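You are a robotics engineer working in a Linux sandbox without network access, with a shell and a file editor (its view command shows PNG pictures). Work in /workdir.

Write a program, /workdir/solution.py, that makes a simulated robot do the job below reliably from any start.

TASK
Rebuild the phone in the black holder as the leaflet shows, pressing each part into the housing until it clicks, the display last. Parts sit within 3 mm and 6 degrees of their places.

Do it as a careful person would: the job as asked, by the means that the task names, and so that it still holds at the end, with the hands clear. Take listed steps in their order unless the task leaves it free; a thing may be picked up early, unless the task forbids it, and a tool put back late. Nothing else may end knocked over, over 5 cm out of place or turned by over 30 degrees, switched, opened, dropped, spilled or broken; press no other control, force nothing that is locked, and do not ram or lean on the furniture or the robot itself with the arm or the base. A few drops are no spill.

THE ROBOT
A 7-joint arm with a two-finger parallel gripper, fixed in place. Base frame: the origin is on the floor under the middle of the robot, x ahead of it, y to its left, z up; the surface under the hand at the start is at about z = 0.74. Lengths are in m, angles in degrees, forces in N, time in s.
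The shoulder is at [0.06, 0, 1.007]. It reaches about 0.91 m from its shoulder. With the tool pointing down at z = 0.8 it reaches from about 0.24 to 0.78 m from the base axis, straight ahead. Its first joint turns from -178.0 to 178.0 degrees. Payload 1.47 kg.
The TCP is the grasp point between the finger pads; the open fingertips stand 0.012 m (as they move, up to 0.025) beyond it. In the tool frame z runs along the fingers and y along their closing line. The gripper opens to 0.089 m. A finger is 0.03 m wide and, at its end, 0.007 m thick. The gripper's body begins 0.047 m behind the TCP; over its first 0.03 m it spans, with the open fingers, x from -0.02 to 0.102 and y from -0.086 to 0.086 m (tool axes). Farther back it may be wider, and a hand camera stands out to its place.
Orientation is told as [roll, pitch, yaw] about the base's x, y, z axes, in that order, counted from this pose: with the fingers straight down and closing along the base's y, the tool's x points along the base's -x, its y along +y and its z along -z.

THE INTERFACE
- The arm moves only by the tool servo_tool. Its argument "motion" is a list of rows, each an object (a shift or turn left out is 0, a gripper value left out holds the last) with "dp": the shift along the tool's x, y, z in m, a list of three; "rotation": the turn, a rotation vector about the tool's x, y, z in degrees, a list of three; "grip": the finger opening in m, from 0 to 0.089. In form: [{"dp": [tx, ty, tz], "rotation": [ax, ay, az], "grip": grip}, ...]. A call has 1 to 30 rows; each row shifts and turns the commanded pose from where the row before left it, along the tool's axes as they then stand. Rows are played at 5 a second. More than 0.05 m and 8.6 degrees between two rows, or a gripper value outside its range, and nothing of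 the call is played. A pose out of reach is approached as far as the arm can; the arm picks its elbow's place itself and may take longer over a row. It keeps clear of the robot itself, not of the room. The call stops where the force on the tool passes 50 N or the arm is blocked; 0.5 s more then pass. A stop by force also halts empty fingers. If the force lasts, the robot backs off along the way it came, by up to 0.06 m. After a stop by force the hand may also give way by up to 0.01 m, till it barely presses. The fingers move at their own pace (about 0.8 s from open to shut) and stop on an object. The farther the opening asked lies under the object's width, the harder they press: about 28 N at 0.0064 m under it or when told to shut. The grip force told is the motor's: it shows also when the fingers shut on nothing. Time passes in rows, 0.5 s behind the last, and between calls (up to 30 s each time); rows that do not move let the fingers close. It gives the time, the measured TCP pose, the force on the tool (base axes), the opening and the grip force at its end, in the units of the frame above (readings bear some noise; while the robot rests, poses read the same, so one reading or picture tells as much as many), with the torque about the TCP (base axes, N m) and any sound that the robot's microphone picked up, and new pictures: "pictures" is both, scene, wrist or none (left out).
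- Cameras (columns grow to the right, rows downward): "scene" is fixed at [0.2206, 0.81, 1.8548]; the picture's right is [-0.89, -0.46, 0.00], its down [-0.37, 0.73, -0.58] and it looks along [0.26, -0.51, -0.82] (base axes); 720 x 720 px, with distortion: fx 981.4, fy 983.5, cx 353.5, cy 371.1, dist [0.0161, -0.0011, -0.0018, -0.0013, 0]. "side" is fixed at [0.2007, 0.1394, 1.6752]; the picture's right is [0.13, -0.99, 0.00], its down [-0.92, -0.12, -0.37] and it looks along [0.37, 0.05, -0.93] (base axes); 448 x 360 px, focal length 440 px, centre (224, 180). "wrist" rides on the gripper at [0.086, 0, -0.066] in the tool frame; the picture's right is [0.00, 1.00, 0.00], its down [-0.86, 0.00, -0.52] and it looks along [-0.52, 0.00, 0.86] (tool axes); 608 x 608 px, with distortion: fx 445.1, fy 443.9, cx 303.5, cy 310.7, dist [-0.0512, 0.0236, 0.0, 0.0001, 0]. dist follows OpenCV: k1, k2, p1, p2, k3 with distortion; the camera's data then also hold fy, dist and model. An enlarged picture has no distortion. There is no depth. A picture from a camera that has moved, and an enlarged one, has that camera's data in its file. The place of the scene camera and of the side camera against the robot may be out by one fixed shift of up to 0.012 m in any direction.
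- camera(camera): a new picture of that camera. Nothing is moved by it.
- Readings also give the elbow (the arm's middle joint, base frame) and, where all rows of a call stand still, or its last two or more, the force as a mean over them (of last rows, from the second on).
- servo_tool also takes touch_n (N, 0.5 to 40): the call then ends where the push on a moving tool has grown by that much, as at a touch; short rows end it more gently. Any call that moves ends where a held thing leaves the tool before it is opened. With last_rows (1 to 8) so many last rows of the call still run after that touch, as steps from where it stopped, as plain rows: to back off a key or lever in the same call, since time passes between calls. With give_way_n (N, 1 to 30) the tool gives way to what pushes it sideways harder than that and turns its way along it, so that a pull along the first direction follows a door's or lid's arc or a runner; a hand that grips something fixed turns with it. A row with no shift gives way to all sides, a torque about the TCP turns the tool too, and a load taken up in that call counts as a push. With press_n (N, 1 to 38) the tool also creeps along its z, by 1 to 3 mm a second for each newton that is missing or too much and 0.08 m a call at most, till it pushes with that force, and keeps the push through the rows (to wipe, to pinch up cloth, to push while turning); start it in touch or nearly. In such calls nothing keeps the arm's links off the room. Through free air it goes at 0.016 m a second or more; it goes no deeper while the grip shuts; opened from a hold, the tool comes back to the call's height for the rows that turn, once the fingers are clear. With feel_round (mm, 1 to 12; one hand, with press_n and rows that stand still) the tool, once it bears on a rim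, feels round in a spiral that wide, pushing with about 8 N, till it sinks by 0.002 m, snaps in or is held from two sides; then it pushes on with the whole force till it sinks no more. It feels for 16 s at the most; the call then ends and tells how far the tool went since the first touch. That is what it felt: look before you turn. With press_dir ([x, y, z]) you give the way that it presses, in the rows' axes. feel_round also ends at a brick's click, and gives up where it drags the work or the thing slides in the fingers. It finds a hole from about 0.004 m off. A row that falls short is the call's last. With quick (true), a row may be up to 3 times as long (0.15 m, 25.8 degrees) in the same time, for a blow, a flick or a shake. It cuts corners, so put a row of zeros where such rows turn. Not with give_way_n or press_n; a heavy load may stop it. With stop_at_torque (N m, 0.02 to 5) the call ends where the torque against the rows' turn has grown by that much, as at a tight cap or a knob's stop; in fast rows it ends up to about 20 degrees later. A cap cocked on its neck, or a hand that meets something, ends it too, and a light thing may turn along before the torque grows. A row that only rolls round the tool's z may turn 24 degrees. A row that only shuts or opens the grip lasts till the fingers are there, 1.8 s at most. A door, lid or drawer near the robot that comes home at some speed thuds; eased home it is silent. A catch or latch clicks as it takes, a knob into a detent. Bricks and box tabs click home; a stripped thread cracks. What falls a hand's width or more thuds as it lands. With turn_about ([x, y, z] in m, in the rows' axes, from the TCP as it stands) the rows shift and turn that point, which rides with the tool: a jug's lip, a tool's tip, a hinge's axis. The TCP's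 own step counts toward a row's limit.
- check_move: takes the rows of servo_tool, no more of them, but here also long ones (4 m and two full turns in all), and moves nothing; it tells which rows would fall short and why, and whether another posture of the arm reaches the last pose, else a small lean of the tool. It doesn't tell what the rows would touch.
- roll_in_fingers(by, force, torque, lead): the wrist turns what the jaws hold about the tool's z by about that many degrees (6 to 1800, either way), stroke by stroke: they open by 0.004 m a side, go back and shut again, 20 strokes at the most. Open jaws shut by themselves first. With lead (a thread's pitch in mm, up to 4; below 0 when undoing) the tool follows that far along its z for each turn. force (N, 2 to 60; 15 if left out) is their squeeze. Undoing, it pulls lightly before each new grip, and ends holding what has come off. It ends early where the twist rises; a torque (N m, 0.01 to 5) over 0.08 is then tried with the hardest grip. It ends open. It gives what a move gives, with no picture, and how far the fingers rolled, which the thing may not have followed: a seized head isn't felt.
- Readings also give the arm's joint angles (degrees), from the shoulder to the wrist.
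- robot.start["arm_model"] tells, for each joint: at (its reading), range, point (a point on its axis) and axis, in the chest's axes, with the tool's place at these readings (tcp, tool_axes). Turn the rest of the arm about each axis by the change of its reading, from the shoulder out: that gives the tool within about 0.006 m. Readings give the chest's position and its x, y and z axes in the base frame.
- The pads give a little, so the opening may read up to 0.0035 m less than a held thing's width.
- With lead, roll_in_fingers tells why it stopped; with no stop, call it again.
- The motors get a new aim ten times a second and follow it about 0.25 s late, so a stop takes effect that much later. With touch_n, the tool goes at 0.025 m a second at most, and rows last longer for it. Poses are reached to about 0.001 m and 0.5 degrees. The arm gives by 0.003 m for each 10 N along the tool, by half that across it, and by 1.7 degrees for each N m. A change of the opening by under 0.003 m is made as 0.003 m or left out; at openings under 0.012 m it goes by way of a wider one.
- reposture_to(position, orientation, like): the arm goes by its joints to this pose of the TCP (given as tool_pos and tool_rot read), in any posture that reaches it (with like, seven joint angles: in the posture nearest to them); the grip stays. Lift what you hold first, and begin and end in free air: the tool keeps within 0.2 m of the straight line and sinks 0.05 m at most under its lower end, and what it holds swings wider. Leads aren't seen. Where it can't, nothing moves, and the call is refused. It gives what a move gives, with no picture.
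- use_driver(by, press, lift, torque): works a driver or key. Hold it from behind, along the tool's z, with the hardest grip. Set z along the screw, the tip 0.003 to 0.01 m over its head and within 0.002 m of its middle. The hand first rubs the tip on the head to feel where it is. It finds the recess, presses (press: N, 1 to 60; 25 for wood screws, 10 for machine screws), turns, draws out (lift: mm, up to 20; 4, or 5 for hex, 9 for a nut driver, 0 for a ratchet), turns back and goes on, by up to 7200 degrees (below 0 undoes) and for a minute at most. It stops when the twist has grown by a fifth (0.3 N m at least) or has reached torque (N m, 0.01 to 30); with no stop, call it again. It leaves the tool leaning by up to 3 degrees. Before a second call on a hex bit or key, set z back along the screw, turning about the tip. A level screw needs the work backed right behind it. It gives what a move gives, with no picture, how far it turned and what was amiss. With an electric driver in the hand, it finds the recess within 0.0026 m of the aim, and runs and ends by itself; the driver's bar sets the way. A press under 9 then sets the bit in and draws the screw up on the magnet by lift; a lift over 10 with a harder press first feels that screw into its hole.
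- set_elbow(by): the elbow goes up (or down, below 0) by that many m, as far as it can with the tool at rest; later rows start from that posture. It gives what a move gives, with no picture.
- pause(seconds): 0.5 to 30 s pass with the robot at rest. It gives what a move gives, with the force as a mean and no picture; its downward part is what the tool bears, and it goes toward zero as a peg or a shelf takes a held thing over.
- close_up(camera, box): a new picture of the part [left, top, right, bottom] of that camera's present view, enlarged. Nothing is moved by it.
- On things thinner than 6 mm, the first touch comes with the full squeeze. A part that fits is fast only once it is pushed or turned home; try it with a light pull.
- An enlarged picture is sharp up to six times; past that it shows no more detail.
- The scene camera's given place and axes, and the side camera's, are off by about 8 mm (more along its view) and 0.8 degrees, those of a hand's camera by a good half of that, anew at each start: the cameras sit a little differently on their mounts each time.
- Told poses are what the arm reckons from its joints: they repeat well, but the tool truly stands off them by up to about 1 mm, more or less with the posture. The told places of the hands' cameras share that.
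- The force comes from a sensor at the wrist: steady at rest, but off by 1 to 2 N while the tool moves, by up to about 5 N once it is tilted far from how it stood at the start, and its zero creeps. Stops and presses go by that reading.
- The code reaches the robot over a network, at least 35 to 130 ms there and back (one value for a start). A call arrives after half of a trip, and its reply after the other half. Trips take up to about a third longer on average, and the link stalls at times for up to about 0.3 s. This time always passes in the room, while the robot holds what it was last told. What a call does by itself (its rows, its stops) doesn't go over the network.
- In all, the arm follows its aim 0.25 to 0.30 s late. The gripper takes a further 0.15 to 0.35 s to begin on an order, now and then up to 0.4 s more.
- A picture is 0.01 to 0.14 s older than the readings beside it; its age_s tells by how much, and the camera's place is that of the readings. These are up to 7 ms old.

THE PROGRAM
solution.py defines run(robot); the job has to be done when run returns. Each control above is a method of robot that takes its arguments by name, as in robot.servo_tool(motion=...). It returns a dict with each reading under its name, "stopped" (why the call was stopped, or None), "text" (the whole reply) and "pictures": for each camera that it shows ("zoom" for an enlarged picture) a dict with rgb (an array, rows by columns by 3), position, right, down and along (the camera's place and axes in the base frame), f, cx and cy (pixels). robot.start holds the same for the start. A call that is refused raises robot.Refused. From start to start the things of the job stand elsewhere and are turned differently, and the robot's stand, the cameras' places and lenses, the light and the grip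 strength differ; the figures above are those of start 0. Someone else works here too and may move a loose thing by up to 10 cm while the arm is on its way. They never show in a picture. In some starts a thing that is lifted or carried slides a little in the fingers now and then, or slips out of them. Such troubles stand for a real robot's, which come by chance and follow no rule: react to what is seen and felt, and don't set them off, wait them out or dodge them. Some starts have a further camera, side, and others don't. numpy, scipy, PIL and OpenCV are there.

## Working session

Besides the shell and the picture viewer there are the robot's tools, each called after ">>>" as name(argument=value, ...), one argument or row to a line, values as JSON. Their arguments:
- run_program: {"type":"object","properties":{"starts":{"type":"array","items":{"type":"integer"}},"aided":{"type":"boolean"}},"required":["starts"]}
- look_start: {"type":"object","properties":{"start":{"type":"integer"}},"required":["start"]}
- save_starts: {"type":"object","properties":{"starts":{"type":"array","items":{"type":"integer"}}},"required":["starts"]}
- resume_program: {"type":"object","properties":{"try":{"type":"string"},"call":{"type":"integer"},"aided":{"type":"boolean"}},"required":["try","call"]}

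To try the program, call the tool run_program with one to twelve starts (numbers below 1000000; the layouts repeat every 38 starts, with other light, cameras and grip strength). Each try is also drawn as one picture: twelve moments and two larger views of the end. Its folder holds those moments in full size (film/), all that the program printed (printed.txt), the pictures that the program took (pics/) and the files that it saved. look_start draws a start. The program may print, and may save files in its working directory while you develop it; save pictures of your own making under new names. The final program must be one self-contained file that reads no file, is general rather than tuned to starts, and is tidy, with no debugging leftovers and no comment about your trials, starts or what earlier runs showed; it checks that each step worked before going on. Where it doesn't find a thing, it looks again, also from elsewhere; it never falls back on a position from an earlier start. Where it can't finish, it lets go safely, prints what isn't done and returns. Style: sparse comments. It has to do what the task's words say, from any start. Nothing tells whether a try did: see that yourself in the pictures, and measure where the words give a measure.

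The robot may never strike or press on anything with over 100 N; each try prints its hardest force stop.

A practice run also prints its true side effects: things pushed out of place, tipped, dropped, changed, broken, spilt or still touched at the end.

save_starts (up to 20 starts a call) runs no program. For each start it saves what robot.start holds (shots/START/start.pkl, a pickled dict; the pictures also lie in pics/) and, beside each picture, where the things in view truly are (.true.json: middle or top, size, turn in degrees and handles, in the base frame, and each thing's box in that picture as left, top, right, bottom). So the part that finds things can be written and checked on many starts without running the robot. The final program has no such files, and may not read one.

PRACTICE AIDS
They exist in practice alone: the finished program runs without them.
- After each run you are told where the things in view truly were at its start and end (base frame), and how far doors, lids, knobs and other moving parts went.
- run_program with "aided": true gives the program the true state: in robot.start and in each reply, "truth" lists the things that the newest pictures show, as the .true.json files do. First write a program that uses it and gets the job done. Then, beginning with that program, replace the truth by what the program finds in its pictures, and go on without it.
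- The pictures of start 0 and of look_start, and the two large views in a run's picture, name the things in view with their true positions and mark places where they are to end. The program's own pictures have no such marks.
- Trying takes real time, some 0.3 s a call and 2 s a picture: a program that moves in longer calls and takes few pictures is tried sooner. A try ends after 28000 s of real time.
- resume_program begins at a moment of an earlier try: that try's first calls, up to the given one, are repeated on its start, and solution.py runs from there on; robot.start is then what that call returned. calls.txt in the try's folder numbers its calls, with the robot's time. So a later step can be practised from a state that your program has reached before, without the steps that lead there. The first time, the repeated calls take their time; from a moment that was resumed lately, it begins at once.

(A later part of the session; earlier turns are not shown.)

```bash
cd /workdir && cat src/c_view.py src/d_hand.py
```

```text
# ---------------------------------------------------------------- pictures

class View:
    """A picture with its camera; mount corrects the told place of the camera."""

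    def __init__(self, picture, mount=np.eye(4)):
        self.rgb = np.ascontiguousarray(picture["rgb"], np.float32)
        self.told = shift(*np.multiply(picture["position"], 1000.0))
        axes = np.array([picture["right"], picture["down"], picture["along"]], float).T
        self.told[:3, :3] = Rotation.from_matrix(axes).as_matrix()
        self.pose = self.told @ mount
        self.f = np.array([picture["f"], picture.get("fy", picture["f"])], float)
        self.centre = np.array([picture["cx"], picture["cy"]]) - 0.5
        self.dist = picture.get("dist")
        self.clear = np.ones(self.rgb.shape[:2], np.uint8)
        self.blurred = {}

    def project(self, points):
        c = apply(inv(self.pose), points)
        xy = np.clip(c[..., :2] / np.maximum(c[..., 2:], 1.0), -2, 2)
        if self.dist is not None:
            k1, k2, p1, p2, k3 = self.dist
            x, y = xy[..., 0], xy[..., 1]
            r2 = x * x + y * y
            g = 1 + r2 * (k1 + r2 * (k2 + r2 * k3))
            xy = np.stack([x * g + 2 * p1 * x * y + p2 * (r2 + 2 * x * x), y * g + p1 * (r2 + 2 * y * y) + 2 * p2 * x * y], -1)
        return xy * self.f + self.centre

    def scale_at(self, points):
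        """Pixels to the mm."""
        return self.f[0] / np.maximum(apply(inv(self.pose), points)[..., 2], 1.0)

    def covered(self, corners):
        hull = cv2.convexHull(self.project(corners).round().astype(np.int32))
        return cv2.fillConvexPoly(np.zeros_like(self.clear), hull, 1)

    def hide(self, corners):
        self.clear &= 1 - self.covered(corners)

    def sample(self, uv, blur):
        """Colours at a 2-D array of picture points, and whether they can be seen."""
        blur = max(round(blur * 2) / 2, 0.5)
        if blur not in self.blurred:
            self.blurred[blur] = cv2.GaussianBlur(self.rgb, (0, 0), blur)
        uv = uv.astype(np.float32)
        return (cv2.remap(self.blurred[blur], uv, None, cv2.INTER_LINEAR, borderMode=cv2.BORDER_REPLICATE),
                cv2.remap(self.clear, uv, None, cv2.INTER_NEAREST) > 0)


Edges = namedtuple("Edges", "view index points found across seen")


def find_edges(view, part, pose, reach):
    """Looks for each of the part's edges within reach of where this pose puts it."""
    e = part.edges
    eye = apply(inv(pose), view.pose[:3, 3])
    points = np.c_[e[:, :2], np.where(((eye[:2] - e[:, :2]) * e[:, 2:4]).sum(1) > 0, e[:, 4], e[:, 5])]
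    normals = np.c_[e[:, 2:4], np.zeros(len(e))]
    uv = view.project(apply(pose, points))
    along = view.project(apply(pose, points + 0.1 * np.cross([0, 0, 1], normals))) - uv
    along /= np.maximum(norm(along), 1e-9)[:, None]
    across = along[:, ::-1] * [-1, 1]
    scale = view.scale_at(apply(pose, points))
    half = max(reach * np.median(scale), 3.0)
    offsets = np.linspace(-half, half, 21)
    step = offsets[1] - offsets[0]
    line = uv[:, None] + offsets[:, None] * across[:, None]
    colours, clear = zip(*[view.sample(line + k * max(step, 1.5) * along[:, None], min(max(0.7 * step, 1.0), 3.0)) for k in (-1, 0, 1)])
    slope = np.gradient(np.mean(colours, 0), axis=1) / min(step, 1.4)
    strength = np.where(e[:, 9:] < 0, norm(slope), (slope * e[:, None, 6:9]).sum(-1))
    rows = np.arange(len(e))
    best = np.argmax((strength * clear[1] * (1 - 0.5 * (offsets / half) ** 2))[:, 1:-1], 1) + 1
    before, peak, after = (strength[rows, best + k] for k in (-1, 0, 1))
    exact = offsets[best] + step * np.clip(0.5 * (after - before) / np.maximum(2 * peak - before - after, 1e-6), -1, 1)
    seen = clear[1][:, 6:15].all(1)
    good = seen & (peak > 2.5)
    found = uv + exact[:, None] * across
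    return Edges(view, rows[good], points[good], found[good], (across / scale[:, None])[good], seen)


def misfit(edges, pose):
    return ((edges.view.project(apply(pose, edges.points)) - edges.found) * edges.across).sum(1)


Fit = namedtuple("Fit", "pose agreement visible edges")

# How far a pose may stray from the guess, in the part's axes: three shifts and three turns.
LEVEL = (9, 9, 0.001, 0.001, 0.001, 20)
RAISED = (9, 9, 9, 0.001, 0.001, 20)
FREE = (9, 9, 9, 20, 20, 20)


def fit_pose(views, part, guess, freedom=LEVEL, reach=1.2):
    """Fits the part's edges to the pictures; agreement is the share of the edges in sight that match."""
    freedom = np.array(freedom, float)
    if part.period == 0:
        freedom[5] = 0.001
    x = np.zeros(6)
    grain = max(0.06, 0.7 / max(v.scale_at(guess[:3, 3]) for v in views))
    for reach in np.geomspace(reach, 0.35, 3 if reach < 2 else 5):
        edges = [find_edges(v, part, guess @ from_vector(x), reach) for v in views]

        def errors(at):
            return np.concatenate([misfit(e, guess @ from_vector(at)) for e in edges])

        r = errors(x)
        jac = np.stack([(errors(x + d) - r) / 0.01 for d in np.eye(6) * 0.01], 1)
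        move = np.zeros(6)
        for spread in np.geomspace(max(reach / 2, grain), max(reach / 6, grain), 6):
            weight = 1 / (1 + ((r + jac @ move) / spread) ** 2) ** 2 / (3 * spread) ** 2
            move = -np.linalg.solve(jac.T * weight @ jac + np.diag(freedom ** -2), jac.T @ (weight * r) + x / freedom ** 2)
        x += move
    seen = sum(e.seen.sum() for e in edges)
    agreement = (abs(errors(x)) < 2 * grain).sum() / max(seen, 1)
    return Fit(guess @ from_vector(x), agreement, seen / len(part.edges) / len(views), edges)


def grid_on(plane, width, height, scale):
    """Points of a plane as the pixels of a picture from above."""
    xs = (np.arange(2 * int(width * scale / 2) + 1) - int(width * scale / 2)) / scale
    ys = (np.arange(2 * int(height * scale / 2) + 1) - int(height * scale / 2)) / scale
    x, y = np.meshgrid(xs, -ys)
    return apply(plane, np.stack([x, y, 0 * x], -1))


def from_above(view, plane, width, height, scale):
    points = grid_on(plane, width, height, scale)
    return (*view.sample(view.project(points), 0.4 * view.scale_at(plane[:3, 3]) / scale), points)



def ramp(value, zero, one):
    return np.clip((value - zero) / (one - zero), 0, 1)


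def likeness(rgb, scale=1.0):
    """For each colour, how well each pixel shows it. Glare makes black grey and bright colours pale."""
    hue, sat, val = cv2.split(cv2.cvtColor(rgb, cv2.COLOR_RGB2HSV))
    plain = ramp(sat + 0.15 * ramp(abs(hue - 40), 25, 15), 0.40, 0.28)
    around = cv2.morphologyEx(val, cv2.MORPH_CLOSE, np.ones((2 * int(4.5 * scale) + 1,) * 2, np.uint8))
    like = {"black": np.maximum(ramp(val, 140, 70), ramp(val / (around + 1), 0.8, 0.6)) * ramp((sat - 0.2) * val, 14, 5),
            "silver": plain * ramp(val, 60, 85), "grey": plain * ramp(val, 35, 55) * ramp(val, 220, 170)}
    sat = sat * (1 + 0.6 * ramp(val, 180, 255))
    for name, (centre, spread, least) in HUES.items():
        like[name] = ramp(abs(wrap(hue - centre)), spread + 6, spread) * ramp(sat, least - 0.14, least) * ramp(val, 25, 45)
    return like


def probes(part, scale):
    """Points on the part for each of its colours, and points just round it."""
    points = grid_on(np.eye(4), part.w, part.h, 2 * scale)[..., :2].reshape(-1, 2)
    areas = {part.colour: outside_by(points, 0, 0, part.w, part.h, part.r) * scale < -0.7}
    for mark in part.marks:
        distance = outside_by(points, *mark[1:6]) * scale
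        areas = {colour: area & (distance > 0.7) for colour, area in areas.items()}
        if min(mark.w, mark.h) * scale > 4.5:
            areas[mark.colour] = areas.get(mark.colour, False) | (distance < -0.7)
    chance = np.random.default_rng(0)
    grown = 3 / scale + part.thick
    ring = outline(0, 0, part.w + grown, part.h + grown, part.r + grown / 2, (part.w + part.h) / 14)[0]
    return {colour: chance.permutation(points[area])[:60 if colour == part.colour else 30]
            for colour, area in areas.items() if area.sum() > 12}, ring


Sighting = namedtuple("Sighting", "quality pose")


def search(view, part, guess, radius, yaws, scale, count=1):
    """The poses near the guess at which the picture best shows the part's colours, each with its score."""
    size = 2 * (radius + part.radius) + 12 / scale
    rgb, clear, points = from_above(view, guess @ shift(z=part.thick), size, size, scale)
    like = {colour: np.where(clear, image, np.float32(0.25)) for colour, image in likeness(rgb, scale).items()}
    areas, ring = probes(part, min(scale, view.scale_at(guess[:3, 3])))
    places = apply(inv(guess), points)[..., :2].reshape(-1, 2)
    window = np.ones((int(2 * part.radius * scale),) * 2, np.uint8)
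    hopeful = np.min([cv2.dilate(like[colour], window) for colour in areas], 0).ravel() > 0.5
    index = np.union1d(np.flatnonzero(hopeful & (abs(places).max(1) <= radius)), [len(places) // 2])

    def share(colour, offsets, yaw):
        steps = (offsets @ turn(z=yaw)[:2, :2].T * scale).round().astype(int) @ [1, -len(clear)]
        return sum(like[colour].take(index + step) for step in steps) / len(steps)

    scores = np.array([(1 - 0.6 * share(part.colour, ring, yaw))
                       * np.prod([share(*area, yaw) + 0.01 for area in areas.items()], 0) ** (1 / len(areas)) for yaw in yaws])
    best, hits = scores.max(0), []
    for _ in range(count):
        near = norm(places[index] - places[index[best.argmax()]]) < min(part.w, part.h) / 2
        rows, columns = np.nonzero(scores[:, near] >= best.max() - 0.01)
        yaw = yaws[scores[:, best.argmax()].argmax()]
        yaw += np.median(np.clip(wrap(np.take(yaws, rows) - yaw, part.period or 360), -10, 10))
        hits.append(Sighting(best.max(), guess @ lying(*places[index[near]][columns].mean(0), 0, yaw)))
        best[near] = 0
    return hits


def candidates(view, part, guess, radius, count):
    step = 5 if part.big else 10
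    yaws = np.arange(0, max(part.period, 1), step) - part.period // (2 * step) * step
    scale = np.clip(36 / part.radius, 0.5, 2)
    return [hit for hit in search(view, part, guess, radius, yaws, scale, count) if hit.quality > 0.4]


def examine(view, part, guess, freedom):
    """Fits the part from a rough pose; the quality tells how well both edges and colours match."""
    scale = min(64 / part.radius, 4)
    pose = search(view, part, guess, 4, np.arange(-6, 7, 2) if part.period else [0], scale)[0].pose
    starts = [pose] + [fit_pose([view], part, pose, first, 4).pose for first in (RAISED, freedom) if part.big]
    fit = max((fit_pose([view], part, start, freedom) for start in starts + [guess]), key=lambda f: f.agreement * f.visible)
    colours = search(view, part, fit.pose, 0, [0], scale)[0].quality
    return Sighting(fit.agreement * min(2 * fit.visible, 1) * colours ** 0.5, fit.pose)


# ---------------------------------------------------------------- the arm

DOWN = turn(y=180)
SHOULDER = np.array([60.0, 0.0, 1007.0])


def tip_length(opening):
    """How far the fingertips stand beyond the TCP at this opening."""
    return np.interp(opening, [0, 10, 20, 32, 45, 60, 75, 89], [23.6, 24.4, 24.5, 24.1, 22.8, 20.5, 16.6, 11.6])


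def fingertips(pose, opening):
    half = opening / 2
    return apply(pose, lattice([-16, -8, 0, 8, 16], [-half - 8, -half - 2, half + 2, half + 8], [tip_length(opening)]))


def lowest(pose, opening):
    return fingertips(pose, opening)[:, 2].min()


def azimuth(point):
    return heading(point[:2] - SHOULDER[:2])


def lean_of(pose):
    """The turn that takes straight down to the tool's axis."""
    axis = np.cross([0, 0, -1], pose[:3, 2])
    return axis / max(norm(axis), 1e-9) * tilt_of(pose)


def twist_of(pose):
    """The wrist's turn: 0 with the hand camera on the far side, near 180 at the last joint's ends."""
    return wrap(yaw_of(turn(*-lean_of(pose)) @ pose) - azimuth(pose[:3, 3]))


def to_polar(pose):
    point = pose[:3, 3]
    return np.r_[azimuth(point), norm(point[:2] - SHOULDER[:2]), point[2], twist_of(pose), lean_of(pose)]


def from_polar(bearing, radius, z, twist, *lean):
    point = apply(lying(*SHOULDER[:2], z, bearing), [radius, 0, 0])
    return shift(*point) @ turn(*lean) @ turn(z=bearing + twist) @ turn(x=180)


def strain(pose):
    """A cost that rises as the pose nears the end of the arm's reach or of the wrist's turn."""
    wrist = pose[:3, 3] - 247 * pose[:3, 2] - SHOULDER
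    along = wrist @ pose[:3, 2]
    stretch = np.hypot(along, norm(wrist - along * pose[:3, 2]) - 76)
    twist = abs(twist_of(pose))
    return 5 * max(stretch - 632, 0) + 5 * max(twist + tilt_of(pose) - 163, 0) + 0.05 * max(twist - 100, 0) + 0.002 * twist


class Hand:
    def __init__(self, robot):
        self.robot = robot
        self.clicks = 0
        self.note(robot.start)
        self.aim = self.pose.copy()
        self.chance = np.random.default_rng(0)

    def note(self, reply):
        self.pose = shift(*np.multiply(reply["tool_pos"], 1000.0))
        self.pose[:3, :3] = Rotation.from_euler("xyz", reply["tool_rot"], degrees=True).as_matrix() @ DOWN[:3, :3]
        self.opening = reply["grip_width"] * 1000.0
        self.tip = lowest(self.pose, self.opening)
        self.force = np.array(reply.get("mean force", reply["ft_force"]), float)
        self.joints = reply["joint angles"]
        self.stopped = reply["stopped"]
        self.clicks += str(reply.get("heard")).count("snap")
        log_reply(self, reply)  #DEV

    def play(self, poses, grip=None, **options):
        """Runs through the poses, one a row. Returns whether it got to the end."""
        for first in range(0, len(poses), 30):
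            rows, last = [], self.aim
            for pose in poses[first:first + 30]:
                v = to_vector(inv(last) @ pose)
                rows.append({"dp": (v[:3] / 1000).tolist(), "rotation": v[3:].tolist()})
                last = pose
            if grip is not None and first == 0:
                rows[0]["grip"] = float(np.clip(grip, 0, 88.8)) / 1000
            self.note(self.robot.servo_tool(motion=rows, **options))
            if self.stopped:
                way = last[:3, 3] - self.aim[:3, 3]
                way /= max(norm(way), 1e-9)
                last = shift(*way * (way @ (self.pose[:3, 3] - self.aim[:3, 3]))) @ self.aim
            off, angle = gap(last, self.pose)
            arrived = off < 2 + 0.8 * norm(self.force) and angle < 1.5 + 0.1 * norm(self.force)
            self.aim = last if arrived and "press_n" not in options else self.pose.copy()
            if self.stopped or off > 6 + 0.8 * norm(self.force) or angle > 5:
                return False
        return True

    def line(self, goal, step=40.0, start=None):
        """Rows toward the goal, round the base and never across the last joint's end."""
        a, b = to_polar(self.aim if start is None else start), to_polar(goal)
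        d = b - a
        length = norm([np.radians(d[0]) * max(a[1], b[1]), d[1], d[2]])
        count = int(max(length / step, (abs(d[0] + d[3]) + norm(d[4:])) / 8)) + 1
        return [from_polar(*v) for v in np.linspace(a, b, count + 1)[1:]]

    def move(self, goal, step=40.0, **options):
        return self.play(self.line(goal, step), **options)

    def settle(self, goal, across=1.0, up=1.0, grip=None):
        """Comes to rest at goal. The arm stops a little off by chance, so it steps back and tries again."""
        way = self.line(goal, 20)
        for _ in range(10):
            if not self.play(way + [goal] * 2, grip):
                return False
            miss = self.pose[:3, 3] - goal[:3, 3]
            self.aim = self.aim @ from_vector(to_vector(inv(self.aim) @ self.pose) * np.repeat([0.5, 0.25], 3))
            if norm(miss[:2]) < across and abs(miss[2]) < up and gap(goal, self.pose)[1] < 0.6:
                break
            way, grip = [shift(z=2) @ goal @ from_vector(self.chance.uniform(-1, 1, 6) * [1.5, 1.2, 1, 0.7, 0.7, 0.7]), goal], None
        return True

    def grip(self, opening):
        self.play([self.aim] * 3, grip=opening)

    def feel_down(self, distance, force=2):
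        """Sinks slowly. Returns whether it touched something."""
        self.move(shift(z=-distance) @ self.aim, 1, touch_n=force)
        return bool(self.stopped)

    def rise(self, distance, step=20):
        self.move(shift(z=distance) @ self.aim, step)

    def raise_elbow(self):
        if abs(self.joints[2]) > 25:
            self.note(self.robot.set_elbow(by=0.2))
            self.aim = self.pose.copy()

    def face(self, bearing):
        """Takes up a plain posture, elbow up, high over the table."""
        goal = from_polar(bearing, 400, SHOULDER[2] + 50, 0, 0, 0, 0)
        angles = Rotation.from_matrix((goal @ DOWN)[:3, :3]).as_euler("xyz", degrees=True)
        self.note(self.robot.reposture_to(position=(goal[:3, 3] / 1000).tolist(), orientation=angles.tolist(),
                                          like=[float(bearing), 10, 0, 100, 0, 70, 0]))
        self.aim = goal
```

```bash
cd /workdir && cat src/e_bench.py
```

```text
# ---------------------------------------------------------------- the bench

# Something that stands on the table: the pose of its top and its size.
Block = namedtuple("Block", "pose w h")
POSTS = [(x, y, 6, 19) for x in (-33, 33) for y in (-30.5, 30.5)] + [(0, y, 22, 6) for y in (-67, 67)]
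PLATE_HEIGHT, POST_HEIGHT, TRAY_HEIGHT, PEDESTAL_HEIGHT, TRAVEL_HEIGHT = 14, 20.6, 4, 12, 42


def level(pose):
    return lying(*pose[:3, 3], yaw_of(pose))


def block_of(part, pose):
    return Block(lying(*pose[:2, 3], part.corners(pose)[:, 2].max(), yaw_of(pose)), part.w, part.h)


def block_round(points, z):
    (x, y), (w, h), yaw = cv2.minAreaRect(np.float32(points[:, :2]))
    return Block(lying(x, y, z, yaw), w, h)


def corners_of(block):
    return apply(block.pose, lattice([-block.w / 2, block.w / 2], [-block.h / 2, block.h / 2], [0]))


def beyond(block, points):
    return outside_by(apply(inv(block.pose), points), 0, 0, block.w, block.h, 0)


def blobs(mask, thinnest, least):
    """The connected areas of a mask, the largest first."""
    mask = cv2.morphologyEx(np.uint8(mask), cv2.MORPH_OPEN, np.ones((thinnest, thinnest), np.uint8))
    labels = cv2.connectedComponents(mask)[1]
    sizes = np.bincount(labels.ravel())
    return [labels == k for k in np.argsort(-sizes) if k and sizes[k] > least]


def blue_areas(view, plane, size, scale):
    rgb, clear, points = from_above(view, plane, size, size, scale)
    blue = (likeness(rgb)["blue"] > 0.7) & clear & (rgb[..., 2] > 85) & (norm(points[..., :2] - SHOULDER[:2]) < 920)
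    return [points[area] for area in blobs(blue, int(10 * scale), 4000 * scale ** 2)]


class Bench:
    """What the robot has seen of the table, and the safe ways over it."""

    def __init__(self, robot, hand):
        self.robot, self.hand = robot, hand
        self.lens = View(robot.start["pictures"]["wrist"])
        self.camera = inv(hand.pose) @ self.lens.told
        self.mount = np.eye(4)
        self.table, self.doubt = 740.0, 4.0
        self.holder = self.phone = self.overview = self.unknown = None
        self.trays, self.blocks, self.places, self.fitted = [], [], {}, []

    # ------------------------------------------------------------ getting about

    def ground(self, points, without=None):
        blocks = self.trays + self.blocks + [block_of(*item) for item in self.places.items() if item[0] is not without]
        blocks += [Block(self.holder @ shift(z=PLATE_HEIGHT), HOLDER.w, HOLDER.h)]
        blocks += [Block(self.holder @ shift(x, y, POST_HEIGHT), w, h) for x, y, w, h in POSTS]
        return np.max([np.where(beyond(block, points) < 0.5, block.pose[2, 3], self.table) for block in blocks], 0)

    def chart(self):
        """Maps how far each point lies beyond the holder and the trays, where tall things may stand."""
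        known = np.zeros((600, 600), np.uint8)
        for block in self.trays + [block_of(HOLDER, self.holder)]:
            cv2.fillConvexPoly(known, cv2.convexHull(np.int32(np.r_[corners_of(block), [SHOULDER]][:, :2] / 4 + 300)), 1)
        known = cv2.morphologyEx(known, cv2.MORPH_CLOSE, cv2.getStructuringElement(cv2.MORPH_ELLIPSE, (45, 45)))
        self.unknown = 4 * cv2.distanceTransform(1 - known, cv2.DIST_L2, 5)

    def overhang(self, pose, opening):
        """How much higher the gripper's body would have to be to clear a leaning leaflet wherever it stood."""
        if self.unknown is None:
            return 0.0
        half = 48 + opening / 2
        body = apply(pose, [(-25, -half, -47), (-25, half, -47), (25, -half, -47), (25, half, -47), (108, -50, -47), (108, 50, -47)])
        columns, rows = np.int32(body[:, :2] / 4 + 300).T
        return max((self.table + np.minimum(2 * self.unknown[rows, columns], 290) - body[:, 2]).max(), 0.0)

    def drawn_back(self, pose, opening):
        for _ in range(30):
            if self.overhang(pose, opening):
                way = apply(self.holder, [0, -120, 0])[:2] - pose[:2, 3]
                pose = shift(*way * 12 / max(norm(way), 12)) @ pose
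        return pose

    def go(self, goal, grip=None, step=40):
        """Travels over the parts to the goal; beyond the known area it feels its way."""
        hand = self.hand
        opening = max(hand.opening, grip or 0)
        ends = []
        for pose in (hand.aim, goal):
            height = self.table + TRAVEL_HEIGHT + min(self.overhang(pose, opening), 30)
            ends.append(shift(z=max(height - lowest(pose, 20), 0)) @ pose)
        inner = [self.drawn_back(pose, opening) for pose in ends]
        stops = [hand.aim, ends[0], inner[0]] + [self.drawn_back(pose, opening) for pose in hand.line(inner[1], step - 1, inner[0])]
        legs = [hand.line(b, step, a) for a, b in zip(stops, stops[1:])]
        done = gap(hand.aim, ends[0])[0] < 0.1 or hand.play(legs[0])
        done = done and hand.play(sum(legs[1:], []), grip)
        hand.raise_elbow()
        if done and inner[1] is not ends[1]:
            done = hand.play(hand.line(ends[1], 5) + hand.line(goal, 5, ends[1]), touch_n=6)
        if not (done and hand.settle(goal, 1.5, 1.5)):
            raise Trouble("the hand did not get where it was going")

    # ------------------------------------------------------------ looking

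    def look(self, points):
        """A picture from the hand, enlarged to these points, with the fingers masked."""
        hand = self.hand
        self.lens.pose = hand.pose @ self.camera @ self.mount
        size = len(self.lens.rgb)
        uv = np.clip(self.lens.project(points), 0, size)
        side = int(np.clip(np.ptp(uv, axis=0).max(), size / 6 + 1, size))
        left, top = np.clip((uv.min(0) + uv.max(0) - side) / 2, 0, size - side).astype(int).tolist()
        reply = self.robot.close_up(camera="wrist", box=[left, top, left + side, top + side])
        view = View(reply["pictures"]["zoom"], self.mount)
        tip, half = tip_length(hand.opening), hand.opening / 2
        doubt = self.doubt
        for sign in (-1, 1):
            view.hide(apply(hand.pose, lattice([-16 - doubt, 16 + doubt], [sign * (half - doubt), sign * (half + 10 + doubt)], [tip - 40, tip + doubt])))
            view.hide(apply(hand.pose, lattice([-14, 20 + doubt], [sign * half, sign * (half + 20 + doubt)], [tip - 80, tip - 20])))
            view.hide(apply(hand.pose, lattice([-14, 22 + doubt], [sign * half, sign * (half + 45)], [tip - 80, tip - 45])))
        log_view(view, reply)  #DEV
        return view

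    def aim_camera(self, point, distance, twist, lean):
        """Goes where the hand camera has the point at this distance, a little above the picture's middle."""
        bearing = azimuth(point)
        pose = from_polar(bearing, 0, 0, twist, *apply(turn(z=bearing), [0, -lean, 0]))
        pose = shift(*point - apply(pose @ self.camera, [0, -0.1 * distance, distance])) @ pose
        while strain(pose) > 10 and to_polar(pose)[1] > 400:
            pose = from_polar(*to_polar(pose) - 10 * np.eye(7)[1])
        self.go(self.drawn_back(pose, 89), grip=89)

    def overlook(self, point, height=450):
        """Looks straight down on the point."""
        radius = np.clip(norm(point[:2] - SHOULDER[:2]), 430, 800)
        self.aim_camera(apply(lying(*SHOULDER[:2], self.table, azimuth(point)), [radius, 0, 0]), height, 0, 28)

    def look_round(self, point, radius):
        return self.look(lattice([-radius, 0, radius], [-radius, 0, radius], [0]) @ turn(z=azimuth(point))[:3, :3].T + [*point[:2], self.table])

    def sight(self, part, guess, radius, freedom=None, least=0.35):
        """The pose of the part if a new picture shows it within radius of the guess, else None."""
        freedom = freedom or (FREE if part.big else RAISED)
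        view = self.look(part.corners(guess, radius + 3))
        log_case("sight", part.name, guess, radius, freedom)  #DEV
        found = [examine(view, part, guess, freedom)]
        if found[0].quality < 0.6:
            found += [examine(view, part, hit.pose, freedom) for hit in candidates(view, part, level(guess), radius, 2)]
        log("sight", part, [(round(float(f.quality), 2), to_vector(inv(guess) @ f.pose)) for f in found])  #DEV
        found = [f for f in found if f.quality > least and abs(f.pose[2, 3] - guess[2, 3]) < 30]
        return max(found, key=lambda f: f.quality).pose if found else None

    def scan(self, point, radius, parts, within=None):
        """Searches round the point for the parts that are missing, and checks each find in an enlarged picture."""
        view = self.look_round(point, radius)
        if within:
            view.clear &= view.covered(corners_of(within))
        if not parts[0].big:
            for part, pose in self.places.items():
                view.hide(part.corners(pose, 3))
        plane = lying(*point[:2], self.table + PEDESTAL_HEIGHT - 2, yaw_of(self.holder))
        log_case("scan", [p.name for p in parts], plane, radius)  #DEV
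        for marked in (True, False):
            hits = [(*hit, part) for part in parts if bool(part.marks) == marked and part not in self.places
                    for hit in candidates(view, part, plane, radius, 2 if part.big else 3)]
            for score, guess, part in sorted(hits, key=lambda hit: -hit[0]):
                taken = not part.big and any(beyond(block_of(*item), guess[:3, 3]) < 4 for item in self.places.items())
                pose = None if part in self.places or score < 0.55 or taken else self.sight(part, guess, 5)
                if pose is not None:
                    self.places[part] = pose
                    view.hide(part.corners(pose, 3))
        return view

    def hunt(self, part):
        """Looks for a part from above, first where it was last, then all over the bench."""
        last = self.places.pop(part, self.holder)[:3, 3]
        spots = apply(self.holder, lattice([-400, -200, 0, 200, 400], [-200, 0, 200], [0]))
        spots = sorted([tray.pose[:3, 3] for tray in self.trays], key=lambda p: norm(p - last)) + sorted(spots, key=lambda p: norm(p - last))
        for spot in [last] + spots:
            self.overlook(spot)
            self.scan(spot, 280 if part.big else 150, [part])
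            if part in self.places:
                return
        raise Trouble(f"the {part} is nowhere to be seen")

    # ------------------------------------------------------------ the first survey

    def find_holder(self):
        areas = blue_areas(View(self.robot.start["pictures"]["scene"]), shift(300, 0, self.table), 1800, 0.4)
        spots = [np.concatenate(areas).mean(0)] if areas else []
        spots += [apply(lying(*SHOULDER[:2], 0, bearing), [560, 0, 0]) for bearing in (0, 35, -35, -70, 70, -105, 105)]
        for spot in spots:
            self.hand.face(azimuth(spot))
            self.overlook(spot + apply(turn(z=azimuth(spot)), [40, 0, 0]), 480)
            self.overview = self.look_round(spot, 500)
            for hit in candidates(self.overview, HOLDER, lying(*spot[:2], self.table, 0), 280, 2):
                self.holder = self.sight(HOLDER, hit.pose, 10)
                if self.holder is not None:
                    return
        raise Trouble("the holder is nowhere to be seen")

    def calibrate(self):
        """Finds how the camera sits on the hand, from views of the holder and one touch of its plate."""
        hand, shots, touches = self.hand, [], []

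        def errors(x):
            mount, holder = from_vector(x[:6]), lying(*x[6:])
            off = [to_vector(inv(holder) @ told @ mount @ seen) / np.repeat([0.4, 0.2], 3) for told, seen in shots]
            height = [((shots[k][0] @ mount @ shots[k][1])[2, 3] + PLATE_HEIGHT - z) / 0.05 for k, z in touches]
            return np.r_[np.ravel(off), height, x[:6] / np.repeat([6, 0.7], 3)]

        def shoot():
            view = self.look(HOLDER.corners(self.holder, 15))
            guesses = [hit.pose for hit in search(view, HOLDER, level(self.holder), 25, [-3, 0, 3], 0.6)] + [self.holder]
            best = max((examine(view, HOLDER, guess, FREE) for guess in guesses), key=lambda f: f.quality)
            if best.quality > 0.6:
                shots.append((view.told, inv(view.pose) @ best.pose))
            log("shot", best.quality, to_vector(best.pose))  #DEV
            return best.quality > 0.6

        def solve():
            x = least_squares(errors, np.r_[to_vector(self.mount), self.holder[:3, 3], yaw_of(self.holder)], loss="soft_l1").x
            self.mount, self.holder = from_vector(x[:6]), lying(*x[6:])
            log("mount", x, errors(x)[:-6])  #DEV

        for twist, lean, distance in ((0, 25, 260), (-95, 0, 230), (95, 0, 230), (60, 0, 260), (-60, 0, 260), (0, 10, 300)):
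            if len(shots) < 3:
                self.aim_camera(self.holder[:3, 3], distance, twist, lean)
                if shoot():
                    solve()
        self.table = self.holder[2, 3]
        self.scan(self.holder[:3, 3], 110, [BATTERY])
        spots = [self.holder @ lying(0, y, PLATE_HEIGHT + tip_length(0), 90) @ turn(x=180) for y in (0, -20, -40, 20)]
        for pose in sorted(spots, key=lambda p: self.ground(fingertips(p, 10)).max()):
            self.go(shift(z=22) @ pose, grip=0)
            hand.move(shift(z=6) @ pose, 3, touch_n=3)
            touched = hand.stopped or hand.feel_down(14)
            tip = hand.tip
            hand.rise(8)
            hand.grip(89)
            if touched and abs(tip - lowest(pose, 0)) < 4 and shoot():
                touches.append((len(shots) - 1, tip))
                break
        if len(shots) < 4 or not touches:
            raise Trouble("the hand camera could not be calibrated")
        solve()
        self.table, self.doubt = self.holder[2, 3], 0.4

    def survey_tray(self, point):
        self.overlook(point)
        view = self.scan(point, 310, [HOUSING, BOARD, BATTERY, DISPLAY])
        plane = shift(*point[:2], self.table + TRAY_HEIGHT)
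        areas = blue_areas(view, plane, 560, 0.6)
        if not areas:
            return
        tray = block_round(min(areas, key=lambda area: norm(area.mean(0) - point)), plane[2, 3])
        self.trays.append(tray)
        view = self.scan(tray.pose[:3, 3], 165, [part for part in SEATS if not part.big], tray)
        rgb, clear, points = from_above(view, tray.pose @ shift(z=10), tray.w - 16, tray.h - 16, 1)
        other = clear & (likeness(rgb)["blue"] < 0.2)
        self.blocks += [block_round(points[area], self.table + PEDESTAL_HEIGHT + 3) for area in blobs(other, 3, 30)]
        log("tray", to_vector(tray.pose), tray[1:], [(to_vector(b.pose), b[1:]) for b in self.blocks])  #DEV

    def survey(self):
        self.find_holder()
        self.calibrate()
        self.overview.pose = self.overview.told @ self.mount
        for area in blue_areas(self.overview, self.holder @ shift(z=TRAY_HEIGHT), 900, 0.5)[:2]:
            self.survey_tray(area.mean(0))
        if HOUSING in self.places:
            # The battery's pedestal stands beside the housing; when bare it is blue on blue.
            self.blocks.append(Block(level(self.places[HOUSING]) @ shift(-84.5, 8), 31, 80))
        self.chart()
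        log("places", {part: to_vector(pose) for part, pose in self.places.items()})  #DEV
```

```bash
cd /workdir && cat src/f_job.py; cat build.py devlog.py ed.py lg.py; cat x1.py
```

```text
# ---------------------------------------------------------------- grasps

# facing: where the hand camera points, in the part's frame; offset: along that way; pitch: the lean about the
# closing line; roll: the share of the part's sideways tilt that the hand follows; slack: the spare opening.
Style = namedtuple("Style", "facing offset pitch roll slack")
Grasp = namedtuple("Grasp", "style tool width opening depth")

# In the phone, the short parts are held from the side: the fingers miss the posts and the camera the leaflet.
LENGTHWISE = (HOUSING, BOARD, BATTERY, SHIELD, DISPLAY)


def seat_facings(part, facing):
    """The facings in the phone that a part held this way allows."""
    return [f for f in ((90,) if part in LENGTHWISE else (0, 180)) if not part.period or (f - facing) % part.period == 0]


def grasp_at(part, pose, style):
    width = part.w if style.facing % 180 else part.h
    frame = pose @ turn(z=style.facing)
    ahead, side = frame[:3, 0], frame[:3, 1]
    slope = np.degrees(np.arcsin(side[2]))
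    axes = turn(z=heading(side) - 90) @ turn(x=180 + style.roll * slope) @ turn(y=style.pitch)
    slant = -np.arcsin(axes[:3, 2] @ ahead)
    depth = max(3.6 if part.big and part.thick > 4 else 2.8, min(2.8 + 8 * abs(slant), 4.2))
    # A slanted pad bears near its lower corner only.
    bearing = np.sign(slant) * max(15 - 1 / max(np.tan(abs(slant)), 0.01), 0)
    reach = (depth - (15 - abs(bearing)) * np.sin(abs(slant))) / np.cos(slant)
    edges = apply(inv(axes) @ frame, lattice([style.offset], [-width / 2, width / 2], [part.thick, 0]))
    width = np.ptp(edges[:, 1])
    tool = axes @ shift(edges[0, 0] - bearing, edges[:, 1].mean(), edges[::2, 2].max() + reach - tip_length(width))
    return Grasp(style, tool, width, min(width + style.slack, 88.8), depth)


def plan_grasp(bench, part, failed, direct):
    """The best way to take the part; direct asks for one that lets it go straight into the phone."""
    pose, options = bench.places[part], []
    for facing in (0, 90, 180, 270):
        length = part.h if facing % 180 else part.w
        offsets = np.linspace(-1, 1, 7) * min(length / 2 - 10, 27) if part.big else [0]
        for style in itertools.product([facing], offsets, range(-42, 43, 6), (1, 0.5, 0) if tilt_of(pose) > 4 else [1], (10, 5)):
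            style = Style(*style)
            cost = 0.15 * abs(style.offset) + 0.3 * abs(style.pitch) + 3 * (style.slack < 10) + 4 * (length < 40 and part.big)
            cost += 6 * (1 - style.roll) + sum(30 / (1 + abs(style.offset - f.offset) / 10) for f in failed if f.facing == facing)
            if direct and not (seat_facings(part, facing) and style.roll == 1):
                cost += 15 if part.thick > 4 else 1000
            options.append((cost, style))
    best = np.inf, None
    for cost, style in sorted(options):
        if cost >= best[0]:
            break
        grasp = grasp_at(part, pose, style)
        cost += strain(grasp.tool) + 0.15 * bench.overhang(grasp.tool, grasp.opening)
        if grasp.width < 84 and cost < best[0]:
            tips = np.r_[fingertips(grasp.tool, grasp.width), fingertips(grasp.tool, grasp.opening)]
            body = apply(grasp.tool, lattice([-25, 108], [-60, 60], [-47]))
            cost += 12 * max((bench.ground(tips, part) - tips[:, 2]).max(), 0) + 5 * max(bench.table + 32 - body[:, 2].min(), 0)
            best = min(best, (cost, style))
    log("plan", part, best)  #DEV
    return best[1]


# ---------------------------------------------------------------- the job

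class Job:
    def __init__(self, robot):
        self.hand = Hand(robot)
        self.bench = Bench(robot, self.hand)
        self.held = self.width = self.hold = None
        self.failed = []

    def held_pose(self):
        return self.hand.pose @ inv(self.hold)

    def check_hold(self):
        if self.hand.opening < self.width - 2.2:
            part, self.held = self.held, None
            self.bench.places[part] = lying(*self.held_pose()[:2, 3], self.bench.table + 6, yaw_of(self.held_pose()))
            raise Trouble(f"the {part} slipped out")

    def carry(self, goal):
        try:
            self.bench.go(goal, step=25)
        finally:
            self.check_hold()

    def release(self, slack):
        self.bench.places[self.held], self.held = self.held_pose(), None
        self.hand.grip(self.width + slack)
        self.hand.rise(12, 6)

    def approach(self, part, direct):
        """Stands over the part, wherever it lies by now, and returns the grasp to use."""
        bench = self.bench
        for _ in range(5):
            if part not in bench.places:
                bench.hunt(part)
            guess = bench.places[part]
            grasp = grasp_at(part, guess, plan_grasp(bench, part, self.failed, direct))
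            bench.go(shift(z=28) @ grasp.tool, grip=min(grasp.opening + 20, 89))
            pose = bench.sight(part, guess, 15)
            if pose is None:
                bench.hunt(part)
                continue
            bench.places[part] = pose
            if gap(guess, pose)[0] < (4 if part.big else 12) and gap(guess, pose)[1] < 8:
                return grasp_at(part, pose, grasp.style)
        raise Trouble(f"the {part} is not where it was seen")

    def pick(self, part, direct=True):
        hand, bench = self.hand, self.bench
        grasp = self.approach(part, direct)
        pose = bench.places[part]
        by_touch = not (part.big and part.thick > 4) and tilt_of(pose) < 3
        if by_touch:
            pose = level(pose)
            top = pose[2, 3] + part.thick
            hand.settle(shift(z=top + 8 - lowest(grasp.tool, 0)) @ grasp.tool, 2, 2, grip=0)
            if not hand.feel_down(16):
                raise Trouble(f"the {part} was not felt")
            ray = pose[:3, 3] - bench.lens.pose[:3, 3]
            log("touch", hand.tip - top)  #DEV
            pose = shift(*ray / ray[2] * (np.clip(hand.tip - top, -1, 1) if part.big else hand.tip - top)) @ pose
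            hand.rise(6)
            grasp = grasp_at(part, pose, grasp.style)
        hand.settle(shift(*9 * pose[:3, 2]) @ grasp.tool, grip=grasp.opening)
        hand.grip(grasp.opening)
        seen = bench.sight(part, pose, 4, LEVEL if by_touch else FREE)
        if seen is None or gap(seen, pose)[0] > 6:
            raise Trouble(f"the {part} has moved")
        pose = bench.places[part] = seen
        grasp = grasp_at(part, pose, grasp.style)
        hand.settle(shift(*6 * pose[:3, 2]) @ grasp.tool, 0.7, 2)
        if hand.move(grasp.tool, 1, touch_n=3):
            hand.settle(grasp.tool, 1, 0.2 if by_touch else 0.4)
        log("depth", grasp.depth - hand.pose[2, 3] + grasp.tool[2, 3], hand.force)  #DEV
        if hand.pose[2, 3] - grasp.tool[2, 3] > grasp.depth - 2.2:
            self.failed.append(grasp.style)
            raise Trouble(f"something is in the fingers' way at the {part}")
        hand.grip(grasp.width - 3)
        if part.big:
            hand.grip(grasp.width - 6.2)
        self.held, self.width, self.hold = part, grasp.width, inv(pose) @ hand.pose
        hand.rise(22, 8)
        if not -2.2 < hand.opening - grasp.width < 2:
            self.failed.append(grasp.style)
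        self.check_hold()
        del bench.places[part]
        if part is not BATTERY:
            bench.blocks.append(Block(level(pose), part.w - 3, part.h - 3))
        self.look_in_hand(3)
        return grasp.style

    def look_in_hand(self, radius):
        part, guess = self.held, self.held_pose()
        pose = self.bench.sight(part, guess, radius, FREE if part.big else LEVEL, 0.45)
        if pose is not None:
            if not part.big:
                pose = pose @ turn(z=wrap(yaw_of(inv(pose) @ self.hand.pose), 90))
            self.hold = inv(pose) @ self.hand.pose

    def park(self, style):
        """Lays the held part on a clear patch of the table, turned as in the phone."""
        hand, bench, part = self.hand, self.bench, self.held
        edge = self.held_pose() @ turn(z=style.facing)
        pitch = np.degrees(np.arcsin(hand.pose[:3, 2] @ edge[:3, 0]))
        self.hold = grasp_at(part, np.eye(4), style._replace(pitch=pitch)).tool
        options = []
        for spot in apply(bench.holder, lattice(range(-160, 161, 20), range(-260, -79, 20), [0])):
            rgb, clear, points = from_above(bench.overview, shift(*spot), 100, 100, 0.3)
            near = points[norm(points - spot) < 55]
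            cost = rgb.std((0, 1)).sum() / 3 + 30 * (1 - clear.mean()) + 20 * (bench.ground(near).max() - bench.table)
            cost += 0.1 * norm(spot - bench.holder[:3, 3]) + 0.1 * max(420 - norm(spot[:2] - SHOULDER[:2]), 0)
            options.append((cost, tuple(spot)))
        spot = min(options)[1]
        goals = {yaw: lying(*spot, yaw_of(bench.holder) + yaw) @ self.hold for yaw in range(-180, 180, 15)}
        goal = goals[min(goals, key=lambda yaw: strain(goals[yaw]) + (yaw / 60) ** 2)]
        self.carry(shift(z=30) @ goal)
        touched = hand.feel_down(36, 3)
        self.check_hold()
        if not touched:
            raise Trouble(f"there was nothing to lay the {part} on")
        self.release(8)

    def seat(self, part):
        bench = self.bench
        return bench.holder @ shift(z=PLATE_HEIGHT) if part is HOUSING else bench.phone @ shift(*SEATS[part])

    def watch_phone(self):
        """Finds the phone anew, or the holder while that is empty."""
        bench = self.bench
        model, guess = (HOLDER, bench.holder) if bench.phone is None else (assembly(bench.fitted), bench.phone)
        view = bench.look(model.corners(guess, 5))
        if self.held:
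            view.hide(self.held.corners(self.held_pose(), 1))
        fit = max((fit_pose([view], model, guess, RAISED, reach) for reach in (1.2, 3)), key=lambda f: f.agreement)
        log("phone", to_vector(inv(guess) @ fit.pose), fit.agreement, fit.visible)  #DEV
        if fit.agreement > 0.5 and bench.phone is None:
            bench.holder = fit.pose
        elif fit.agreement > 0.5:
            bench.phone = fit.pose

    def lay_in(self, style):
        hand, bench, part = self.hand, self.bench, self.held
        holds = [turn(z=facing - style.facing) @ self.hold for facing in seat_facings(part, style.facing)]
        self.hold = min(holds, key=lambda hold: strain(self.seat(part) @ hold) + 0.01 * abs(twist_of(self.seat(part) @ hold) - twist_of(hand.pose)))
        posts = bench.holder[2, 3] + POST_HEIGHT
        hover = max(8.5 if part is HOUSING else 6, posts + 2 - lowest(self.seat(part) @ self.hold, self.width))
        self.carry(shift(z=hover + 2) @ self.seat(part) @ self.hold)
        for attempt in range(6):
            if attempt == 0 and part is not DISPLAY:
                self.watch_phone()
            self.look_in_hand(3)
            off = to_vector(inv(self.seat(part)) @ self.held_pose())
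            log("over", off)  #DEV
            if attempt and norm(off[:2]) + np.radians(abs(off[5])) * part.radius < 0.55:
                break
            hand.settle(shift(z=hover) @ self.seat(part) @ self.hold, 0.35)
            self.check_hold()
        hand.feel_down(hover + 3)
        self.check_hold()
        log("put", to_vector(inv(self.seat(part)) @ self.held_pose()))  #DEV
        self.release(4)

    def press(self, part, pose):
        """Presses on the part with shut fingers. Returns whether it clicked."""
        hand, bench = self.hand, self.bench
        facing = 90 if part in LENGTHWISE else 180 * (abs(yaw_of(inv(bench.phone) @ hand.pose)) > 90)
        x, y, z = SEATS[part]
        tool = bench.phone @ lying(14 if part in (LINK, COVER) else x, y, z + part.thick + tip_length(0), facing) @ turn(x=180)
        hand.settle(shift(z=9) @ tool, grip=0)
        hand.grip(0)
        hand.feel_down(12)
        log("felt", hand.pose[2, 3] - tool[2, 3])  #DEV
        for force in (7, 13, 20, 28):
            if hand.clicks == self.clicks:
                hand.play([hand.aim] * 5, press_n=force)
                log("press", force, to_vector(inv(tool) @ hand.pose), hand.force)  #DEV
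        hand.rise(25)
        hand.aim = hand.pose.copy()
        hand.settle(shift(z=18) @ tool, 2, 2, grip=min(part.w + 25, 89))
        hand.grip(min(part.w + 25, 89))
        bench.sight(part, self.seat(part), 3)  #DEV
        return hand.clicks > self.clicks

    def install(self, part):
        bench = self.bench
        self.clicks = self.hand.clicks
        style = self.pick(part)
        if not seat_facings(part, style.facing) or style.roll < 1:
            self.park(style)
            return False
        self.lay_in(style)
        pose = bench.sight(part, self.seat(part) @ shift(z=0 if part is HOUSING else 1.5), 5)
        if part is HOUSING:
            off = to_vector(inv(self.seat(part)) @ pose)
            if norm(off[:2]) > 3 or abs(off[2]) > 1.5 or tilt_of(pose) > 1.2:
                bench.places[part] = pose
                return False
            bench.phone = level(pose)
        elif self.press(part, pose):
            bench.fitted.append(part)
        else:
            print("NO CLICK", part)
            bench.fitted.append(part)
        del bench.places[part]
        return True

    def clear_battery(self):
        """Takes the battery aside if it lies on or next to the holder or another part."""
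        bench = self.bench
        if BATTERY not in bench.places:
            bench.hunt(BATTERY)
        others = [block_of(HOLDER, bench.holder)] + [block_of(*item) for item in bench.places.items() if item[0] is not BATTERY]
        points = grid_on(bench.places[BATTERY], BATTERY.w, BATTERY.h, 0.25)
        if len(bench.places) <= len(SEATS) or min(beyond(block, points).min() for block in others) < 22:
            self.park(self.pick(BATTERY, direct=False))
        return True

    def recover(self):
        hand = self.hand
        if self.held:
            hand.feel_down(60, 3)
            self.release(6)
        hand.rise(15)

    def persist(self, step, *args):
        self.failed = []
        for _ in range(6):
            try:
                if step(*args):
                    return
            except Trouble as trouble:
                print(f"Trying again: {trouble}.")
                log("TROUBLE", trouble)  #DEV
                self.recover()
        raise Trouble("a step kept failing")

    def rebuild(self):
        self.bench.survey()
        checkpoint(self, "survey")  #DEV
        self.persist(self.clear_battery)
        for part in [HOUSING, *SEATS]:
            checkpoint(self, part.name)  #DEV
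            self.persist(self.install, part)


def run(robot):
    job = Job(robot)
    try:
        job.rebuild()
        print("The phone is rebuilt.")
    except (Trouble, robot.Refused) as trouble:
        print(f"Stopped: {trouble}.")
"""build.py final | build.py [stop=NAME] [state=RUN:NAME] [exp=FILE]"""
import sys,glob,base64,zlib,pickle,re
src=''.join(open(f).read() for f in sorted(glob.glob('src/*.py')))
if sys.argv[1:]==['final']:
    out=''.join(l for l in src.splitlines(True) if '#DEV' not in l)
else:
    o=dict(a.split('=') for a in sys.argv[1:]); st=''
    if 'state' in o:
        r,n=o['state'].split(':'); raw=open(f'runs/{r}/state_{n}.pkl','rb').read(); st=base64.b64encode(zlib.compress(raw)).decode(); print('resume call',pickle.loads(raw)['n'])
    out=src+open('devlog.py').read()+f"STOP_AT={o.get('stop','').replace('_',' ')!r}\nSTATE={st!r}\n"+(open(o['exp']).read() if 'exp' in o else '')
compile(out,'solution.py','exec'); open('solution.py','w').write(out)

# ---- development only
import pickle, base64, zlib, traceback
np.set_printoptions(precision=2, suppress=True, linewidth=250, legacy='1.25')
_LOG = open('log.txt', 'w', buffering=1); _CALLS = open('moves.txt', 'w', buffering=1)
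_S = dict(t=0, n=0, pic=0, truth={})
def _r(a):
    if isinstance(a, (float, np.floating)): return round(float(a), 2)
    if isinstance(a, (list, tuple)): return [_r(x) for x in a]
    if isinstance(a, np.ndarray): return _r(a.tolist())
    if isinstance(a, dict): return {k: _r(v) for k, v in a.items()}
    return a
def log(*a): print(f"[{_S['t']:.0f} c{_S['n']} p{_S['pic']}]", *map(_r, a), file=_LOG)
def log_reply(h, r):
    _S['t'] = r['time_s']
    print(f"[{_S['t']} c{_S['n']}]", h.pose[:3, 3], 'tip', round(h.tip, 2), 'tw', round(twist_of(h.pose)), 'F', h.force, 'g', round(h.opening, 1), r['finger_force'], np.round(h.joints).astype(int), r.get('heard', ''), (r['stopped'] or '')[:70], file=_CALLS)
def log_view(v, r):
    _S['pic'] += 1
    d = {k: x for k, x in v.__dict__.items() if k not in ('rgb', 'blurred', 'clear')}
    d['jpg'] = cv2.imencode('.jpg', np.uint8(v.rgb), [cv2.IMWRITE_JPEG_QUALITY, 97, cv2.IMWRITE_JPEG_SAMPLING_FACTOR, cv2.IMWRITE_JPEG_SAMPLING_FACTOR_444])[1]; d['mask'] = cv2.imencode('.png', v.clear)[1]
    d['truth'] = r.get('truth')
    pickle.dump(d, open(f"v{_S['pic']}.pkl", 'wb'))
def log_case(*a): pickle.dump(a, open(f"c{_S['pic']}.pkl", 'wb'))
class _Counting:
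    def __init__(s, robot): s._r = robot; s.start = robot.start; s.Refused = robot.Refused
    def __getattr__(s, name):
        f = getattr(s._r, name)
        def call(**k):
            _S['n'] += 1
            return f(**k)
        return call
class _Stop(Exception): pass
_ALL = {p.name: p for p in [HOUSING, *SEATS]}
def checkpoint(job, name):
    b = job.bench
    st = {k: v for k, v in b.__dict__.items() if k not in ('robot', 'hand', 'lens', 'overview', 'unknown', 'places', 'fitted', 'trays', 'blocks')}
    st.update(trays=[tuple(t) for t in b.trays], blocks=[tuple(t) for t in b.blocks], places={p.name: v for p, v in b.places.items()}, fitted=[p.name for p in b.fitted],
              lens={k: getattr(b.lens, k) for k in ('f', 'centre', 'dist')}, aim=job.hand.aim, n=_S['n'], name=name,
              overview=dict({k: getattr(b.overview, k) for k in ('f', 'centre', 'dist', 'pose')}, jpg=cv2.imencode('.jpg', np.uint8(b.overview.rgb))[1]))
    pickle.dump(st, open('state_' + name.replace(' ', '_') + '.pkl', 'wb'))
    log('=====', name)
    if name == STOP_AT: raise _Stop()
def _restore(robot):
    st = pickle.loads(zlib.decompress(base64.b64decode(STATE)))
    def view(d):
        v = View.__new__(View); v.__dict__.update(d); v.blurred = {}
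        v.rgb = np.float32(cv2.imdecode(d['jpg'], 1)) if 'jpg' in d else np.zeros((608, 608, 3), np.float32); v.clear = np.ones((608, 608), np.uint8); return v
    robot.start['pictures'] = {'wrist': dict(rgb=np.zeros((608, 608, 3)), position=[0, 0, 0], right=[1, 0, 0], down=[0, 1, 0], along=[0, 0, 1], f=1, cx=0, cy=0)}
    job = Job(robot); _S['n'] = st.pop('n'); job.hand.aim = st.pop('aim'); name = st.pop('name')
    st.update(trays=[Block(*t) for t in st['trays']], blocks=[Block(*t) for t in st['blocks']], places={_ALL[k]: v for k, v in st['places'].items()}, fitted=[_ALL[k] for k in st['fitted']], lens=view(st['lens']), overview=view(st['overview']))
    job.bench.__dict__.update(st); job.bench.chart()
    return job, name
_run = run
def run(robot):
    robot = _Counting(robot)
    try:
        if not STATE: return _run(robot)
        job, name = _restore(robot)
        if 'experiment' in globals(): return experiment(job)
        if name == 'survey': job.persist(job.clear_battery); name = 'housing'
        names = list(_ALL)
        for n in names[names.index(name):]:
            checkpoint(job, n); job.persist(job.install, _ALL[n])
    except _Stop: pass
    except Exception:
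        log('CRASH', traceback.format_exc()); print('CRASH',traceback.format_exc()[-150:])
import glob
def rep(a,b,count=1):
    hits=[f for f in sorted(glob.glob('/workdir/src/*.py'))+['/workdir/devlog.py'] if a in open(f).read()]
    assert len(hits)==1,(hits,a)
    p=open(hits[0]).read(); assert count==0 or p.count(a)==count,(p.count(a),a)
    open(hits[0],'w').write(p.replace(a,b))
def cut(a,b,new):
    hits=[f for f in sorted(glob.glob('/workdir/src/*.py')) if a in open(f).read()]
    assert len(hits)==1,(hits,a)
    p=open(hits[0]).read(); assert p.count(a)==1,a; i=p.index(a); j=p.index(b,i+1) if b else len(p)
    open(hits[0],'w').write(p[:i]+new+p[j:])
import sys,re
run=sys.argv[1]; pat=sys.argv[2] if len(sys.argv)>2 else '.'; sec=sys.argv[3] if len(sys.argv)>3 else None
cur='start'
for l in open(f'runs/{run}/log.txt'):
    if '=====' in l: cur=l.split('===== ')[1].strip()
    if (sec is None or re.fullmatch(sec,cur)) and re.search(pat,l): print(re.sub(r'-?0\.0\b(?!\d)','0',l.rstrip()).replace(', ',' ')[:200])
def experiment(job):
    h,b=job.hand,job.bench; h.aim=h.pose.copy()
    def z(x,y,r=9): b.look(apply(b.phone,lattice([x-r,x+r],[y-r,y+r],[6])))
    def at(x,y,f): return b.phone@lying(x,y,5.2+4.6+tip_length(0),f)@turn(x=180)
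    h.rise(30); tool=at(0,0,0); b.go(shift(z=9)@tool,grip=0); h.grip(0); h.feel_down(12); z(30,21)
    for k in range(15):
        side=h.force*[1,1,0]
        h.play([shift(*(side*0.15+[0,0,-(3 if h.force[2]<30 else 1.5)]))@h.aim]*4); print(to_vector(inv(tool)@h.aim)[:3],to_vector(inv(tool)@h.pose)[:3],h.force,h.clicks)
        if norm(h.force)>46 or h.clicks: break
    z(30,21); h.rise(40); h.aim=h.pose.copy()
```

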